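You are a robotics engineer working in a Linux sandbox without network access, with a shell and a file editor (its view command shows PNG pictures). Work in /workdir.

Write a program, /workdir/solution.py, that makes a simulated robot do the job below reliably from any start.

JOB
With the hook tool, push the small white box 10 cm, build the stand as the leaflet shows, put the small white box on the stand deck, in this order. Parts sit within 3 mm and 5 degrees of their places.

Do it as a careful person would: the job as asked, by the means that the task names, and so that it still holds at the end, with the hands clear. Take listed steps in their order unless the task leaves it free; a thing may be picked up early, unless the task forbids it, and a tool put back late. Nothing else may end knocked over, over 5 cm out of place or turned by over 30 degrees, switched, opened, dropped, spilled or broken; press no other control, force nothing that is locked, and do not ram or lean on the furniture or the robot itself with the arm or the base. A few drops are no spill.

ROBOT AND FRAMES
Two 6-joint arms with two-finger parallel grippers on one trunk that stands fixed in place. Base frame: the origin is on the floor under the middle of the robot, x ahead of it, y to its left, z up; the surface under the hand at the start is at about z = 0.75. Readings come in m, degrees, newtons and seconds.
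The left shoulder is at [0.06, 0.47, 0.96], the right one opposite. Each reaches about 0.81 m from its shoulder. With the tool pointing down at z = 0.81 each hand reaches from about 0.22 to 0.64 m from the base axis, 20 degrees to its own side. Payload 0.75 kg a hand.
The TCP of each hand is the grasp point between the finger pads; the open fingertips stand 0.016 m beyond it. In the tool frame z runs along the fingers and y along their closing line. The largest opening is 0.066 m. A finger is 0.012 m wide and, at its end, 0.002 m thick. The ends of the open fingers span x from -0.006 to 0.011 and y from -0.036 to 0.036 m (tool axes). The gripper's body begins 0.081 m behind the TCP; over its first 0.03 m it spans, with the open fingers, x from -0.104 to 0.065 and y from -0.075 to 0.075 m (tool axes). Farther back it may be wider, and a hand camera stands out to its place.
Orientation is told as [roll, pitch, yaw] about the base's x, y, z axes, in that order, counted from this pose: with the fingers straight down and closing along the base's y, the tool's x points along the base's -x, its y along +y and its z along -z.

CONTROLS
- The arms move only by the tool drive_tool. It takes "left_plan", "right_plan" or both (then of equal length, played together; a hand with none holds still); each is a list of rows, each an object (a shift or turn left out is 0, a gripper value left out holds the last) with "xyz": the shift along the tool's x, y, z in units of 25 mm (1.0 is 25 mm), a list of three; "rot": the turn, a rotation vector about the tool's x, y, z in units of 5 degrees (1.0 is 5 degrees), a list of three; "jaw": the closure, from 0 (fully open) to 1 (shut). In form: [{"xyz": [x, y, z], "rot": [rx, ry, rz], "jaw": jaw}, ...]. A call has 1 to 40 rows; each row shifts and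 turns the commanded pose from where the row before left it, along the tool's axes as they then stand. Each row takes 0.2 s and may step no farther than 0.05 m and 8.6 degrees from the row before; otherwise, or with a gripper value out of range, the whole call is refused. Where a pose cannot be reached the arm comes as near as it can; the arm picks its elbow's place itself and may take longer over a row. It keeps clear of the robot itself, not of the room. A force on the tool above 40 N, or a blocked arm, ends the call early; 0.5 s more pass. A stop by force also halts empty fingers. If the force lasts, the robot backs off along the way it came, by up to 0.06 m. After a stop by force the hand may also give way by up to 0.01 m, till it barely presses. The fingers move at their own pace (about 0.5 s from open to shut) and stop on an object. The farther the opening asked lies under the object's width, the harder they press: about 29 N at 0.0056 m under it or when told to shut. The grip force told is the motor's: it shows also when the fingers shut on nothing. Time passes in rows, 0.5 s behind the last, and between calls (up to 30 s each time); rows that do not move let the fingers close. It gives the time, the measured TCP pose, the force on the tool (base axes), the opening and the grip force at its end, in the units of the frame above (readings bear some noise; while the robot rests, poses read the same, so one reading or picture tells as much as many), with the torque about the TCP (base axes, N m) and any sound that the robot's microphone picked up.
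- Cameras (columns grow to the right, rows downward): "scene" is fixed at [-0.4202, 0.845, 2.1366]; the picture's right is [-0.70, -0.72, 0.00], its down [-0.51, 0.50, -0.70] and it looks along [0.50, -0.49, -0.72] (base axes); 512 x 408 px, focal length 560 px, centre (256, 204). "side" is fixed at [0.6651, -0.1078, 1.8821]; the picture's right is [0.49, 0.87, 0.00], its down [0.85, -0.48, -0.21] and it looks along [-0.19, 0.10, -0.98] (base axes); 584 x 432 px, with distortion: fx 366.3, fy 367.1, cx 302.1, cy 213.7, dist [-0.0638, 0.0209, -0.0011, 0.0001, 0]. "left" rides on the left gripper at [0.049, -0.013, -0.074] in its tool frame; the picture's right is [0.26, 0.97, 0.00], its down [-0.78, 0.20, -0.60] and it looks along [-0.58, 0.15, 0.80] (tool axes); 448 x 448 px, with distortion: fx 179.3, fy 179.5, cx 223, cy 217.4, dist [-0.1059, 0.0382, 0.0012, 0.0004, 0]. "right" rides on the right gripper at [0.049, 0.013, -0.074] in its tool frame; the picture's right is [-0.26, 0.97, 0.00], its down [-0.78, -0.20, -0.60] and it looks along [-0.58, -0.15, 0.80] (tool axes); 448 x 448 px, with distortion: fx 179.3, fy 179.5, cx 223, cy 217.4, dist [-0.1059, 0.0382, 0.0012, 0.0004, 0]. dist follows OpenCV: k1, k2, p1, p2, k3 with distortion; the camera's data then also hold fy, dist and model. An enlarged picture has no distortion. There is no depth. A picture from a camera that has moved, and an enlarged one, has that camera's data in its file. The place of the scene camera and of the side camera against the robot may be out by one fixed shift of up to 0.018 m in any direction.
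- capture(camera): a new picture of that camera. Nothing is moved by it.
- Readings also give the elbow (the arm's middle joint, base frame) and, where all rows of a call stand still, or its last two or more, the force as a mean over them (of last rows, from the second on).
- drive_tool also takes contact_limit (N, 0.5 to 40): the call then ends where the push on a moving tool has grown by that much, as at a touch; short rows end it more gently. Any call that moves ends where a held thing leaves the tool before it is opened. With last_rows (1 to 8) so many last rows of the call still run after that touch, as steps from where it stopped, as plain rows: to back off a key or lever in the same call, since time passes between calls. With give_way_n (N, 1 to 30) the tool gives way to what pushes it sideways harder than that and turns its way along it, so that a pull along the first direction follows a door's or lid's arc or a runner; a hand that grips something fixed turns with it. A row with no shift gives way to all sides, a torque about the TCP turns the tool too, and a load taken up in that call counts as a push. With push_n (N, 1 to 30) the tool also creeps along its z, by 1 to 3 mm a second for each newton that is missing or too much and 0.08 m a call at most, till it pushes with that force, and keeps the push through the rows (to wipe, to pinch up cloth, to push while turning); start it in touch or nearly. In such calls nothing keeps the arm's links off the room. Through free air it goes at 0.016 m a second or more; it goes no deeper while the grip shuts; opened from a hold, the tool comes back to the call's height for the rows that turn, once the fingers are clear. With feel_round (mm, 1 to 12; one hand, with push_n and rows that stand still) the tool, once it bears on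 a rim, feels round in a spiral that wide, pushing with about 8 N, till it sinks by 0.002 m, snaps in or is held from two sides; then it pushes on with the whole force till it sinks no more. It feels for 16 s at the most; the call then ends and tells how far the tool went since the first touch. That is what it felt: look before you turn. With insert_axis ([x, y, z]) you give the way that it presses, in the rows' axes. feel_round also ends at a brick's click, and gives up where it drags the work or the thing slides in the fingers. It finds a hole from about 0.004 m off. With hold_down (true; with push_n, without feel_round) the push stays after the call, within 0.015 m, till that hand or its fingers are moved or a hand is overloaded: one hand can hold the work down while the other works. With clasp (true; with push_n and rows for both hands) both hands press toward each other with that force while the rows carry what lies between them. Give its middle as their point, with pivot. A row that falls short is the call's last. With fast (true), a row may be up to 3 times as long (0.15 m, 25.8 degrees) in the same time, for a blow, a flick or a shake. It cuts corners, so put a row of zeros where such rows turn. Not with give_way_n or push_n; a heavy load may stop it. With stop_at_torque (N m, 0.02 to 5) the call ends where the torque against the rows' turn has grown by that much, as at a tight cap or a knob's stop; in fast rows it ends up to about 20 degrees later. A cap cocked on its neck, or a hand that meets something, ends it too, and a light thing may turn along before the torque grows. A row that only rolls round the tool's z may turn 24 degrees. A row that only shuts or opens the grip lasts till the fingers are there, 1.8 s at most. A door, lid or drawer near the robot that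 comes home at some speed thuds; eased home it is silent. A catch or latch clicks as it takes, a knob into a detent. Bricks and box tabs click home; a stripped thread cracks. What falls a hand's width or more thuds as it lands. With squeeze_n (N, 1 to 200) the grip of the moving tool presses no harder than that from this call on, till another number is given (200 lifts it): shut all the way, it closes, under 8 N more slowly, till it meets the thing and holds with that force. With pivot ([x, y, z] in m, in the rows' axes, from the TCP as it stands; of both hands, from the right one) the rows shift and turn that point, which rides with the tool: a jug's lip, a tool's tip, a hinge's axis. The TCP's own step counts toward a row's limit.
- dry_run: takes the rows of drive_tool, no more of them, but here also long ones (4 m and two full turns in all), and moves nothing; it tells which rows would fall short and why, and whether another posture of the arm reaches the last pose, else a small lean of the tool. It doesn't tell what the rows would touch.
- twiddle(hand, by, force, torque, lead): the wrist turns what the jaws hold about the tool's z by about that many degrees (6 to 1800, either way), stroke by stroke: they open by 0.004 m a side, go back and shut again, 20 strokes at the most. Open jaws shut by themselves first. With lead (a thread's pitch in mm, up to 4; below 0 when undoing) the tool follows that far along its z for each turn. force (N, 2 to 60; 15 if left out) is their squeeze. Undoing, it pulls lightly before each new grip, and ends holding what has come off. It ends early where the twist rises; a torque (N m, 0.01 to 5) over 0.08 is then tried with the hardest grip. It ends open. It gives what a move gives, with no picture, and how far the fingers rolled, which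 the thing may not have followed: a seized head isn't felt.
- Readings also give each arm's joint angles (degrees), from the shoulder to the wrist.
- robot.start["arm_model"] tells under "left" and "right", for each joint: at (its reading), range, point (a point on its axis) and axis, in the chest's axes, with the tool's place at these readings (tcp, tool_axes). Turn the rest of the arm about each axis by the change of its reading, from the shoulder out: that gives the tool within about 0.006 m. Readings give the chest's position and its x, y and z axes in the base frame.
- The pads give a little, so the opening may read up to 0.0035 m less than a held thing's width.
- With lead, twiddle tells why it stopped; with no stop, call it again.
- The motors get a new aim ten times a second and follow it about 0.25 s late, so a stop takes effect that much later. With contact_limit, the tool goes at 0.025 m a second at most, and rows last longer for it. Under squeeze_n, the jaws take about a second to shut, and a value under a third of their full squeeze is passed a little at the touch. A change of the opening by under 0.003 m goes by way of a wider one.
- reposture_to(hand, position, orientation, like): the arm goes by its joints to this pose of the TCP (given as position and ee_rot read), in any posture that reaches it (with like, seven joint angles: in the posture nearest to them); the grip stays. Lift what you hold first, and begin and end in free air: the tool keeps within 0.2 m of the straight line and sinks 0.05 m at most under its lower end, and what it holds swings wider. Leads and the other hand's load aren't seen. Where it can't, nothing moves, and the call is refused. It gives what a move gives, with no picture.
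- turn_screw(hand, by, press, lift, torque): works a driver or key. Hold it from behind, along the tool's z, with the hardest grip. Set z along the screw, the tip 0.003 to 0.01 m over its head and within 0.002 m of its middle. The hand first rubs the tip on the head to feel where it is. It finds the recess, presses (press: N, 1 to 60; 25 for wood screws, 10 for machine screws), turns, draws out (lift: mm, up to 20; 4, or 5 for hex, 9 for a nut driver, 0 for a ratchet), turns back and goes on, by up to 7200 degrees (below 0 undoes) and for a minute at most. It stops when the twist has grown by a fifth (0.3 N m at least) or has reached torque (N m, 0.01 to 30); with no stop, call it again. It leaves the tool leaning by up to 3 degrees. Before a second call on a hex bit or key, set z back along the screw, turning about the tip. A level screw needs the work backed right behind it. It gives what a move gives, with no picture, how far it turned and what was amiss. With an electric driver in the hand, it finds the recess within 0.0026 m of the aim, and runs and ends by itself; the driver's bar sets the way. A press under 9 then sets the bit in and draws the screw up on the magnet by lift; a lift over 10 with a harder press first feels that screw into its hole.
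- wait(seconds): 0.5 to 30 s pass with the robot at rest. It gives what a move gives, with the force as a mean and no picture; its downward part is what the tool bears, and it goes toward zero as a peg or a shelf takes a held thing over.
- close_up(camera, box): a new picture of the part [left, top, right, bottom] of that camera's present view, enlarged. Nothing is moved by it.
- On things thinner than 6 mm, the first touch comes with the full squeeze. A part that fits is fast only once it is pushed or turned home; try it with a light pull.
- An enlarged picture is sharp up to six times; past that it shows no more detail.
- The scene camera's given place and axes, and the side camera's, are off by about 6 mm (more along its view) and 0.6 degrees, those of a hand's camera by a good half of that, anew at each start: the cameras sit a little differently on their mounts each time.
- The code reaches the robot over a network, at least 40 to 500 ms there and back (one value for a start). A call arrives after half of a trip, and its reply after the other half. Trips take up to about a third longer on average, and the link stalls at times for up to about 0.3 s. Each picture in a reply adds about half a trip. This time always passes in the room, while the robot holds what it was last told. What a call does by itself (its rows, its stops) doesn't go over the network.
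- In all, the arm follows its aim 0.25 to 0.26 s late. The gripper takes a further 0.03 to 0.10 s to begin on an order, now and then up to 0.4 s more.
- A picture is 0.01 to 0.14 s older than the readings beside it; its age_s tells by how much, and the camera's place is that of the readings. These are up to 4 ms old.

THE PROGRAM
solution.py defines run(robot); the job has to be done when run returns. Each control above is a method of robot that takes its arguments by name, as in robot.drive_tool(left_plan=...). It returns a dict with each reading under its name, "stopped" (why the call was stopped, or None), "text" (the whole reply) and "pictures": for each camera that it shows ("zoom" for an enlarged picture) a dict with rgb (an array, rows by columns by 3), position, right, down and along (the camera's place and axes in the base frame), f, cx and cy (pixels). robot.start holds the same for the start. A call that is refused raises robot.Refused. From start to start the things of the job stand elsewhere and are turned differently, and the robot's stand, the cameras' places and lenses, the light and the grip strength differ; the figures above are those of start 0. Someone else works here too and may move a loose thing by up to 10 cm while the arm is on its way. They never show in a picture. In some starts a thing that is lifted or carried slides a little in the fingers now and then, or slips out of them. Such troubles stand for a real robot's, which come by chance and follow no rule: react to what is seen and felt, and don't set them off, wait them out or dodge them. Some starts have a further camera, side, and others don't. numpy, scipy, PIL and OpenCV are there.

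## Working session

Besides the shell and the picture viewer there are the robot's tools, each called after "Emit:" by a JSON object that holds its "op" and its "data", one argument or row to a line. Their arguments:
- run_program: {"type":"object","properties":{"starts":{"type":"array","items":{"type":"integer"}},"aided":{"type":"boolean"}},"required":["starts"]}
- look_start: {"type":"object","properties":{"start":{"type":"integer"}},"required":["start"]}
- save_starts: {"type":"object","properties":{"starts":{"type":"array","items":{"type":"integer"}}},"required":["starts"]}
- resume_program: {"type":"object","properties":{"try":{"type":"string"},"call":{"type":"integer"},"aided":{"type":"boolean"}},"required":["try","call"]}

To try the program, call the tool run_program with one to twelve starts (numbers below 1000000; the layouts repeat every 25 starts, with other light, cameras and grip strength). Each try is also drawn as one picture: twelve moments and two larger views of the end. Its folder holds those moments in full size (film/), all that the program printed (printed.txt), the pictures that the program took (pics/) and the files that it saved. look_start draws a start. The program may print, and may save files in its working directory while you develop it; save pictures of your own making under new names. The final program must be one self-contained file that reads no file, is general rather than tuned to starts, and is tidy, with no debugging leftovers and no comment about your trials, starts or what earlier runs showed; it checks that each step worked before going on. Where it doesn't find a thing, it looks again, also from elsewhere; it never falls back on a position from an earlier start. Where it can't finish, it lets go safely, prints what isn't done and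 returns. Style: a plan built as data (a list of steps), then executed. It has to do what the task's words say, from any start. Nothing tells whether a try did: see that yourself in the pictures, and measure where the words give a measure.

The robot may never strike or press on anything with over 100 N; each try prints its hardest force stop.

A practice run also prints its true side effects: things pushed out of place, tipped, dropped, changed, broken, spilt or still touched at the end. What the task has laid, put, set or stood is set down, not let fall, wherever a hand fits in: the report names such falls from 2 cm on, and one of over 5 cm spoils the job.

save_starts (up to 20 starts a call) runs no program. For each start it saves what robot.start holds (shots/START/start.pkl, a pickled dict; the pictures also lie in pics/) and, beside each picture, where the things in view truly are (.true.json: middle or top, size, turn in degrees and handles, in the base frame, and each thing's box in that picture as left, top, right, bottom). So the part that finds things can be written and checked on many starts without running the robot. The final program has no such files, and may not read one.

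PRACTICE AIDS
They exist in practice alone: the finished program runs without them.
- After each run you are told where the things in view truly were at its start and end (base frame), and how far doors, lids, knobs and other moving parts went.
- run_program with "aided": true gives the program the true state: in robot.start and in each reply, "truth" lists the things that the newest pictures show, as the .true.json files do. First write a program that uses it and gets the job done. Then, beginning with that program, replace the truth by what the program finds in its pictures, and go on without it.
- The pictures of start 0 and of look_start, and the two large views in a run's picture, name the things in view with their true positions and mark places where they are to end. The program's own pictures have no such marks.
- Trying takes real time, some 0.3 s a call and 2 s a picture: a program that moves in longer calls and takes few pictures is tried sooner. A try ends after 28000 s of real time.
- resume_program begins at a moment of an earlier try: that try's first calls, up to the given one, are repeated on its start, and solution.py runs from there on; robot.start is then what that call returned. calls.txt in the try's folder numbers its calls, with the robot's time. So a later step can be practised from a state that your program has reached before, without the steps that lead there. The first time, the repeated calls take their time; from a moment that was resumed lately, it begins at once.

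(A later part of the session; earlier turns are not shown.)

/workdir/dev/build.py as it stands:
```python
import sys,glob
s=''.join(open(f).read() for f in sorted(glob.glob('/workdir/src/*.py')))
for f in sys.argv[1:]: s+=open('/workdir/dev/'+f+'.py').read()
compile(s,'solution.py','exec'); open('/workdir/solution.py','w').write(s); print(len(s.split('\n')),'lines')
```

```bash
cd /workdir && cat src/80_job.py src/90_run.py; cat dev/tail.py dev/full.py | head -120
```

```text
# ---------------------------------------------------------------- the steps of the job

PUSH, ELBOW_ROOM = 0.107, 0.21
AWAY = pose(9 * Z)
ON_EDGE = turned(pose(BOX_SIDE * X), -55 * DEG * Y, BOX_SIDE / 2 * X)
DECK_HOMES = [flat(0, 0, yaw, SOCKET_TOP - SPIGOT + SHOULDER) for yaw in (0, np.pi)]
CONTACTS = ([flat(0, y, yaw * DEG, 0) for y, yaw in ((0.135, 0), (0.11, 0), (0.135, 180))]
            + [flat(x, 0, yaw * DEG, 0) for x in (0.28, 0.385) for yaw in (90, -90)])


def survey(bench):
    """Find the things whose place isn't known."""
    for thing in bench.things:
        if not thing.known:
            bench.look(thing)
        if thing.home is None:
            thing.home = thing.pose


def box_ease(bench, box_pose, hook_pose):
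    return ease(bench, bench.box, box_pose, bench.hook, local=hook_pose)


def pushed(bench):
    return np.zeros(3) if bench.push_origin is None else bench.box.middle - bench.push_origin


def strokes(bench):
    """Ways to push the box the rest of its way: a merit and the hook's poses above, before, midway and after."""
    box, hook, found = bench.box, bench.hook, []
    middle = box.pose[:3, 3]
    gone, site = pushed(bench), bench.base.pose[:3, 3] + base_shift(bench)
    for skew in np.arange(0, 360, 15) * DEG:
        yaw = bearing(box.pose[:, 0]) + skew
        way, corner = heading(yaw), abs(np.sin(2 * skew))
        left = np.sqrt(max(0, (gone @ way) ** 2 - gone @ gone + PUSH ** 2)) - gone @ way
        track = [flat(*(middle + share * left * way)[:2], yaw) for share in (0.3, 0.6, 1)]
        gap = bench.room(box, track, [hook]).min() - 0.015 * corner
        if gap < 0.003:
            continue
        outward = min((track[-1][:3, 3] - arm.shoulder for arm in bench.arms), key=length)
        grips = max(box_ease(bench, shifted(track[-1], 0.012 * heading(bearing(outward))), AWAY), min(-3, 3 - 10 * length(outward)))
        undone = max(0, PUSH - 0.005 - length((track[-1] - box.home)[:3, 3]))
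        crowding = max(0, ELBOW_ROOM - length(track[-1][:3, 3] - site))
        merit = grips - 0.5 * corner + 20 * min(gap, 0.02) - 10 * (left + undone + crowding)
        for contact, lean, slope, height in itertools.product(CONTACTS, range(-24, 25, 8), (-12, 0, 12), (0.03, 0.04)):
            tilted = pose(axes=turn(slope * DEG * X) @ turn(lean * DEG * Y)) @ inverse(contact)
            touch = flat(*(middle - (BOX_SIDE / 2 + PIPE) * way)[:2], yaw, TABLE + height) @ tilted
            balls = cover(HOOK, touch)
            if (balls[:, 2] - balls[:, 3]).min() > TABLE + 0.004:
                back = -(0.018 + 0.014 * corner) * way
                found.append((merit - (abs(lean) + 2 * abs(slope)) / 150 - 10 * height,
                              [shifted(touch, shift) for shift in (back + 0.07 * Z, back, left / 2 * way, left * way)]))
    return found


def best_stroke(bench, holds):
    """The best of the ways to push, and the best of some holds for it; a hold has an arm, a pose and a merit."""
    options = strokes(bench)
    frames = [frame for _, stroke in options for frame in stroke]
    room = bench.room(bench.hook, frames, [bench.box]).reshape(-1, 4).min(1) if options else []
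    options = [(merit + 30 * min(gap, 0.02), stroke) for (merit, stroke), gap in zip(options, room) if gap > 0.004]
    best = (-np.inf, None, None)
    for key, (arm, hold, ease) in holds.items():
        paths = [[frame @ inverse(hold) for frame in stroke] for _, stroke in options]
        reach = merits(bench, arm, paths, [bench.hook, bench.box], 2 * PIPE)
        best = max([best] + [(ease + own + merit, key, stroke) for own, (merit, stroke) in zip(reach, options)],
                   key=lambda option: option[0])
    return best[1:]


def take_hook(bench):
    """Take the hook with a grip that suits a stroke; while there is none, draw the hook nearer."""
    hook = bench.hook
    bench.look(hook)
    for _ in range(3):
        picks = ways(bench, hook, [hook.pose])
        holds = {(arm, grip): (arm, inverse(grip.tool), merit) for (arm, grip), (merit, _) in picks.items()}
        pick, _ = best_stroke(bench, holds)
        if pick:
            arm, grip = pick
            take(bench, arm, hook, grip, picks[pick][1])
            lift(bench, arm)
            return arm
        draw_near(bench, hook)
    raise Failed("no grip on the hook suits a free way to push the box")


def held_stroke(bench, arm):
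    """The poses of the hook before, midway and after the best stroke, as an arm holds it."""
    _, stroke = best_stroke(bench, {arm: (arm, arm.hold, 0)})
    if not stroke:
        raise Failed("there is no free way to push the box")
    return stroke[1:]


def push_box(bench):
    """Push the box till it has gone its way; the way counts anew if the box isn't where the hook left it."""
    box = bench.box
    for _ in range(5):
        expected = box.middle
        bench.look(box)
        if length(box.middle - expected) > 0.04:
            bench.push_origin = None
        if length(pushed(bench)) > PUSH - 0.0035:
            box.home = box.pose
            return
        arm = bench.holder(bench.hook) or take_hook(bench)
        stroke = bring(bench, arm, box, lambda: held_stroke(bench, arm))
        before, midway, after = (box.pose @ frame @ inverse(arm.hold) for frame in stroke)
        if bench.push_origin is None:
            bench.push_origin = box.middle
        arm.glide(shifted(before, 0.01 * Z))
        arm.settle(before, 0.002)
        arm.glide(after, 0.004)
        box.pose = shifted(box.pose, 2 * (after - midway)[:3, 3])
        arm.settle(after, 0.002)
        arm.glide(between(after, before, 0.015 / length((after - before)[:3, 3])))
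        arm.rise(0.07)
    raise Failed("the box doesn't go far enough")


def lay_hook(bench):
    """Lay the hook down as near to its home as it leaves the box free to be gripped and the base to be drawn."""
    hook, box = bench.hook, bench.box
    free, shift = box_ease(bench, box.pose, AWAY), base_shift(bench)
    if not bench.holder(hook) and box_ease(bench, box.pose, hook.pose) >= free - 0.6:
        return
    arm = fetch(bench, hook, [hook.pose])
    for loss, gap in ((0.1, 0.012), (0.5, 0.006)):
        for frame in places(bench, hook, hook.home, gap):
            if (carry_merits(bench, arm, [frame]) > -0.8 - loss and track_gap(bench, hook, frame, shift) > 2 * gap
                    and box_ease(bench, box.pose, frame) >= free - loss):
                lay(bench, arm, frame)
                return bench.look(hook)
    raise Failed("there is no room for the hook")


def return_hook(bench):
    """Lay the hook back at its home, or as near to it as the hands reach."""
    hook = bench.hook
    spots = itertools.chain([hook.home], places(bench, hook, hook.home, 0.005))
    home = next((frame for frame in spots if ways(bench, hook, [frame])), hook.home)
    for _ in range(3):
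        if not bench.holder(hook) and length(cover(HOOK, hook.pose) - cover(HOOK, home)).max() < 0.035:
            return
        carry(bench, hook, [home])
        bench.look(hook)
    raise Failed("the hook isn't back at its place")


def farness(bench, point):
    return max(length((point - arm.shoulder)[:2]) for arm in bench.arms)


def base_track(bench, shift):
    """Poses through which the base may swing while it is drawn."""
    return [shifted(bench.base.pose, share * shift) @ spin(share * yaw * DEG)
            for share in np.linspace(0.2, 1, 5) for yaw in (-35, 0, 35)]


def small_things(bench):
    return [bench.box, *bench.posts.values()]


def base_shift(bench):
    """The shift that takes the base to a free place that both hands reach; zero if they reach it already."""
    base, nearest = bench.base, bench.field[0][0] + 0.05
    limit, options = max(0.55, farness(bench, nearest * X) + 0.015), []
    if farness(bench, base.middle) < limit + 0.02:
        return np.zeros(3)
    for x, y in itertools.product(nearest + np.arange(0, 0.13, 0.015), np.arange(-0.075, 0.08, 0.015)):
        spot = np.array([x, y, TABLE])
        shift = spot - base.pose[:3, 3]
        if farness(bench, spot) < limit:
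            options.append((12 * min(bench.room(base, base_track(bench, shift)).min(), 0.03) - 0.1 * length(shift)
                            + 1.5 * min(ELBOW_ROOM, *(length(thing.middle - spot) for thing in small_things(bench)))
                            - 4 * max(farness(bench, spot), 0.53), shift))
    return max(options, key=lambda option: option[0])[1]


def track_gap(bench, thing, frame, shift):
    return gaps_to(cover(thing.shape, frame), [(BASE, each) for each in base_track(bench, shift)]).min()


def hinders(bench, thing, shift):
    """Whether a thing is in the way of the base's shift or, with none, would be hard to grip beside the stand."""
    if shift.any():
        return track_gap(bench, thing, thing.pose, shift) < 0.005 and bool(ways(bench, thing, [thing.pose]))
    return ease(bench, thing, thing.pose, bench.base, shape=STAND) < ease(bench, thing, thing.pose, bench.base) - 0.4


def move_away(bench, thing, shift):
    """Set a thing down at a free place that is clear of the base's way."""
    spots = (frame for frame in places(bench, thing, thing.home, 0.025)
             if track_gap(bench, thing, frame, shift) > 0.015 + thing.radius and ways(bench, thing, [frame]))
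    stand = {"shape": STAND, "local": shifted(bench.base.pose, shift)}
    spot = max(itertools.islice(spots, 8), key=lambda frame: ease(bench, thing, frame, bench.base, **stand))
    carry(bench, thing, [spot])
    bench.look(thing)
    thing.home = thing.pose


def draw_base(bench):
    """Draw the base by its leading socket to where both hands reach it, moving small things out of its way."""
    for _ in range(5):
        if base_shift(bench).any():
            bench.look(bench.base)
        shift = base_shift(bench)
        for thing in small_things(bench):
            if bench.holder(thing) or hinders(bench, thing, shift):
                move_away(bench, thing, shift)
        if not shift.any():
            return
        drag(bench, bench.base, shift)
    raise Failed("the base doesn't come within reach")


def fit_leg(bench, index):
    """Press a leg into the free socket that is farthest away."""
    base = bench.base
    if not bench.holder(bench.legs[index]):
        draw_base(bench)
    taken = [leg.local[:2, 3] for leg in bench.legs if leg.support]
    homes = [pose((*at, SOCKET_TOP - SPIGOT)) for at in SOCKETS if all(length(other - at) > 0.02 for other in taken)]
    home = max(homes, key=lambda home: length((base.pose @ home)[:3, 3] - bench.left.shoulder))
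    seat(bench, bench.legs[index], base, [home], SPIGOT, (4, 8, 12, 18))


def fit_deck(bench):
    seat(bench, bench.deck, bench.base, DECK_HOMES, LEG_TOP - SHOULDER)


def fit_post(bench, colour):
    home = pose((*PINS[colour], DECK_TOP))
    seat(bench, bench.posts[colour], bench.deck, [home], PIN_TOP - DECK_TOP, (2, 4, 6, 8, 11))


def check_deck(bench):
    """Put the deck on again if the work on it has raised it off the legs."""
    deck, used = bench.deck, []
    for _ in range(3 * (deck.support is bench.base)):
        if bench.view(deck, deck.pose, used) and sits(deck, DECK_HOMES[0], np.inf):
            return
    fit_deck(bench)


def right_box(bench):
    """While the box's lid isn't on top, set the box down on an edge so that it settles on the next face."""
    box = bench.box
    for _ in range(5):
        frame = tipped(box)
        if frame is None:
            return
        spots = itertools.islice(places(bench, box, flat(*frame[:2, 3]), 0.04), 0, 3000, 11)
        goals = [spot @ ON_EDGE for spot in spots if bench.room(box, [spot @ pose(BOX_SIDE / 2 * X)]) > 0.02]
        box.pose, box.fold = frame, 1
        box.grips = [replace(grip, tool=spin(yaw * DEG) @ grip.tool) for grip in BOX_GRIPS for yaw in range(0, 360, 90)]
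        try:
            box.pose = carry(bench, box, goals, box.grips[::4]) @ inverse(ON_EDGE)
        finally:
            box.fold, box.grips = 4, BOX_GRIPS
        bench.look(box)
    raise Failed("the box doesn't come to stand upright")


def put_box(bench):
    box, deck, middle = bench.box, bench.deck, pose((0, -0.004, DECK_TOP))
    if not bench.holder(box):
        bench.look(box)
        if box_ease(bench, box.pose, AWAY) == -np.inf and box.pose[2, 3] < TABLE + 0.01:
            bench.push_origin = None
            push_box(bench)
        lay_hook(bench)
        right_box(bench)
    arm = fetch(bench, box, [deck.pose @ middle])
    home, = bring(bench, arm, deck, lambda: [best_goal(bench, arm, [deck.pose @ middle])])
    lay(bench, arm, deck.pose @ home)
    check_seat(bench, arm, box, deck, home)
    if tipped(box) is not None:
        raise Failed("the box lies on its side")


def clear_hands(bench):
    """Park both arms; one of them may have to wait for the other."""
    with contextlib.suppress(Failed):
        bench.park(bench.left)
    bench.park(bench.right)
    bench.park(bench.left)


# ---------------------------------------------------------------- the plan

PLAN = [
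    ("clear the hands", clear_hands),
    ("calibrate the arms", calibrate),
    ("find the things", survey),
    ("push the box with the hook", push_box),
    ("lay the hook down", lay_hook),
    ("draw the base within reach", draw_base),
    *[(f"press leg {index + 1} into the base", fit_leg, index) for index in range(len(SOCKETS))],
    ("put the deck on the legs", fit_deck),
    *[(f"press the {colour} post on its pin", fit_post, colour) for colour in PINS],
    ("see that the deck still sits", check_deck),
    ("put the box on the deck", put_box),
    ("put the hook back", return_hook),
    ("clear the hands", clear_hands),
]


def back_off(bench, arm):
    """Bring a hand clear of the things; what it has lost or was only drawing is to be sought anew."""
    thing, arm.trim = arm.load, np.zeros(3)
    if thing and (not arm.holds or arm.grip in thing.knobs):
        release(arm)
        thing.lose()
    elif thing:
        arm.rise(0.03, 0.004)
    elif bench.gaps(arm, [arm.joints], floor=bench.floor).min() < 0.015:
        arm.glide(arm.tool @ pose(-0.04 * Z), 0.006)
        arm.open_to(WIDEST)


def recover(bench, afresh):
    """After a failure, bring the hands clear of the things; to start afresh, they also park and set down their loads."""
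    for arm in bench.arms:
        with contextlib.suppress(Failed):
            back_off(bench, arm)
    if afresh:
        with contextlib.suppress(Failed):
            clear_hands(bench)
        for arm in bench.arms:
            if arm.load:
                set_aside(bench, arm)


def give_up(bench):
    """Lower each load till it all but touches, let go of it and clear the hands."""
    for arm in bench.arms:
        if arm.load:
            tools = [shifted(arm.tool, -drop * Z) for drop in np.arange(0, 0.5, 0.003)]
            touching = bench.gaps(arm, list(map(arm.backward, tools))).min(1) < 0.003
            arm.glide(tools[touching.argmax()], 0.004)
            release(arm)
    clear_hands(bench)


def attempt(bench, words, action, *arguments):
    """Do a step, trying again where it fails; tells whether it is done."""
    for failures in range(6):
        try:
            if failures and bench.base.home is not None:
                survey(bench)
            action(bench, *arguments)
            return True
        except (Failed, ValueError) as trouble:
            print(f"Trying to {words}: {trouble}.")
        with contextlib.suppress(Failed, ValueError):
            recover(bench, afresh=failures % 2)
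    return False


def run(robot):
    bench = Bench(robot)
    for index, step in enumerate(PLAN):
        if not attempt(bench, *step):
            attempt(bench, "let go", give_up)
            print("Not done:", "; ".join(words for words, *_ in PLAN[index:-1]))
            return
    print("Done.")


# ---- development logging
import pickle as _pk, time as _time, base64 as _b64, traceback as _tb
np.set_printoptions(linewidth=200,suppress=True,formatter={'float':lambda v:'%.1f'%v})
LOG={'calls':[],'pics':[],'fits':[],'states':{}}; B=[None]; TR={}
_call=Link.call
def _truth(r):
    for t in r.get('truth') or []:
        if 'centre' in t:
            if t['name']=='stand leg':
                L=TR.setdefault('legs',[]); L[:]=[l for l in L if length(np.array(l['centre'])-t['centre'])>.02]+[t]
            else: TR[t['name']]=t
def call(self,control,**kw):
    r=_call(self,control,**kw); _truth(r)
    e=dict(name=control,kw=kw,r={k:v for k,v in r.items() if k!='pictures'})
    if B[0]: e['arms']={a.side:dict(aim=a.aim,rising=a.lean,offsets=a.offsets,tool=a.tool) for a in B[0].arms}
    LOG['calls'].append(e)
    if r.get('stopped'): print('  STOP',len(LOG['calls']),r['stopped'])
    for l in r['text'].split('\n'):
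        if any(w in l.lower() for w in('sound','heard','click','thud','out of reach','went')): print('  TEXT',len(LOG['calls']),l[:200])
    return r
Link.call=call
_picture=Arm.picture
def picture(self,points):
    p=_picture(self,points); p.index=len(LOG['pics'])
    LOG['pics'].append(dict(n=len(LOG['calls']),side=self.side,camera=p.camera,f=p.focus,c=p.middle+.5,tool=self.tool,opening=self.opening,points=np.mean(points,0),truth=self.link.readings.get('truth')))
    return p
Arm.picture=picture
_fit=fit
def fit(shape,guess,doubt,pictures,*a,**k):
    r=_fit(shape,guess,doubt,pictures,*a,**k)
    name=next((t.name for t in B[0].things if t.shape is shape),'?')
    LOG['fits'].append(dict(name=name,pics=[p.index for p in pictures],guess=guess,pose=r.pose,quality=r.quality))
    return r
_init=Bench.__init__
def init(self,robot):
    _init(self,robot); B[0]=self; _truth(robot.start); LOG['start']={k:v for k,v in robot.start.items() if k!='pictures'}
Bench.__init__=init
def N(): return len(LOG['calls'])
def show(T): return '%s %s'%(T[:3,3]*1e3,Rotation.from_matrix(T[:3,:3]).as_euler('xyz',True))
def save_log(): _pk.dump(LOG,open('log.pkl','wb')); print('calls',N(),'pics',len(LOG['pics']),'clock',B[0].link.readings['clock'],'cpu %.0f'%_time.process_time())

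def note(s): LOG.setdefault('notes',[]).append('%d %s'%(N(),s))
def tr_of(t):
    key={'base':'stand base','box':'small white box','hook':'hook tool','deck':'stand deck','leaflet':'box stand leaflet'}.get(t.name,t.name.replace(' post',' marker post'))
    C=[c for c in B[0].link.readings.get('truth') or [] if 'centre' in c and c['name'].endswith(key)]
    if not C or not t.known: return ''
    m=place(t.pose,(.2085,.0835,0)) if t.name=='hook' else t.middle
    c=min(C,key=lambda c:length(m-c['centre'])); return 'err%s y%d t%d'%((m-c['centre'])*1e3,c['yaw'],c['tilt'])
SIX=np.array([1e3]*3+[1/DEG]*3)
_see_hold=see_hold
def see_hold(b,a):
    h=a.hold; n=len(LOG['fits']); r=_see_hold(b,a)
    note('p%d hold %s %s q%.2f w%.1f %s %s'%(len(LOG['pics'])-1,a.side[0],a.load.name,max(f['quality'] for f in LOG['fits'][n:]),a.opening*1e3,untwist(pose(-PAD)@a.hold@inverse(h)@pose(PAD))*SIX,tr_of(a.load))); return r
_seen=Thing.seen; LAST=[None]
def seen(self,*a,**k):
    LAST[0]=r=_seen(self,*a,**k); return r
Thing.seen=seen
_sight=Bench.sight
def sight(self,a,t,guess=None):
    g=t.pose if guess is None else guess; r=_sight(self,a,t,guess); f=LAST[0]
    note('p%d sight %s %s q%.2f s%.2f %s at %s d%s %s'%(len(LOG['pics'])-1,a.side[0],t.name,f.quality,f.shown,'ok' if r else 'NO',show(f.pose),(f.pose-g)[:3,3]*1e3,tr_of(t) if r else '')); return r
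Bench.sight=sight
_seek=Bench.seek
def seek(self,t,spot,used):
    r=_seek(self,t,spot,used); note('p%d seek %s at %s: %d'%(len(LOG['pics'])-1,t.name,spot[:2]*1e3,len(r))); return r
Bench.seek=seek
_take=take
def take(b,a,t,g,tool):
    note('take %s %s%d leeway %.0f'%(t.name,a.side[0],(list(t.grips)+list(t.knobs)).index(g),a.leeway(tool)/DEG)); _take(b,a,t,g,tool); note('took w%.1f'%(a.opening*1e3))
_release=release
def release(a):
    note('release %s at %s w%.1f'%(a.load.name,show(a.tool@a.hold),a.opening*1e3)); _release(a)
_settle=Arm.settle
def settle(self,goal,*a):
    n=N()
    try: _settle(self,goal,*a)
    finally: note('settle %d nudges, miss %s'%((N()-n)//2,untwist(inverse(self.tool)@goal)*SIX))
Arm.settle=settle
_press=Arm.press
def press(self,goal,force,point):
    _press(self,goal,force,point); note('press %g dz %.1f clicked %s'%(force,(self.tool-goal)[2,3]*1e3,self.link.clicked))
Arm.press=press
_sits=sits
def sits(t,home,play):
    r=_sits(t,home,play); m=cover(t.shape,t.local)-cover(t.shape,home); note('sits %s %s dz %.1f xy %.1f'%(t.name,r,abs(m[:,2]).max()*1e3,length(m[:,:2]).max()*1e3)); return r
_adjust=adjust
def adjust(b,s):
    r=_adjust(b,s); note('adjust %d misfit %.2f'%(len(s),r)); return r
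_print=print
def print(*a):
    s=' '.join(map(str,a)); note(s)
    if s.startswith(('Trying','Not done','Done','  STOP','calls','pushed','##')): _print(N(),s[:200])
_attempt=attempt
def attempt(b,words,*a):
    note('== %s (%.0f s)'%(words,b.link.readings['clock']))
    LOG['states'][N()]=dict(words=words,origin=b.push_origin,arms=[(x.offsets,x.mount,x.nominal_mount,x.aim,x.lean,x.hold,x.load and b.things.index(x.load),x.load and (list(x.load.grips)+list(x.load.knobs)+[x.grip]).index(x.grip)) for x in b.arms],things=[(t.local,b.things.index(t.support) if t.support else None,t.home) for t in b.things])
    r=_attempt(b,words,*a)
    if a[0] is push_box: print('pushed %.1f'%(length(pushed(b))*1e3))
    return r
_run=run
def run(robot):
    try: _run(robot)
    except Exception: _tb.print_exc()
    finally: save_log(); open('notes.txt','w').write('\n'.join(LOG.get('notes',[]))+'\n')
```

```bash
cd /workdir && python dev/build.py tail full
```

```text
2123 lines
```

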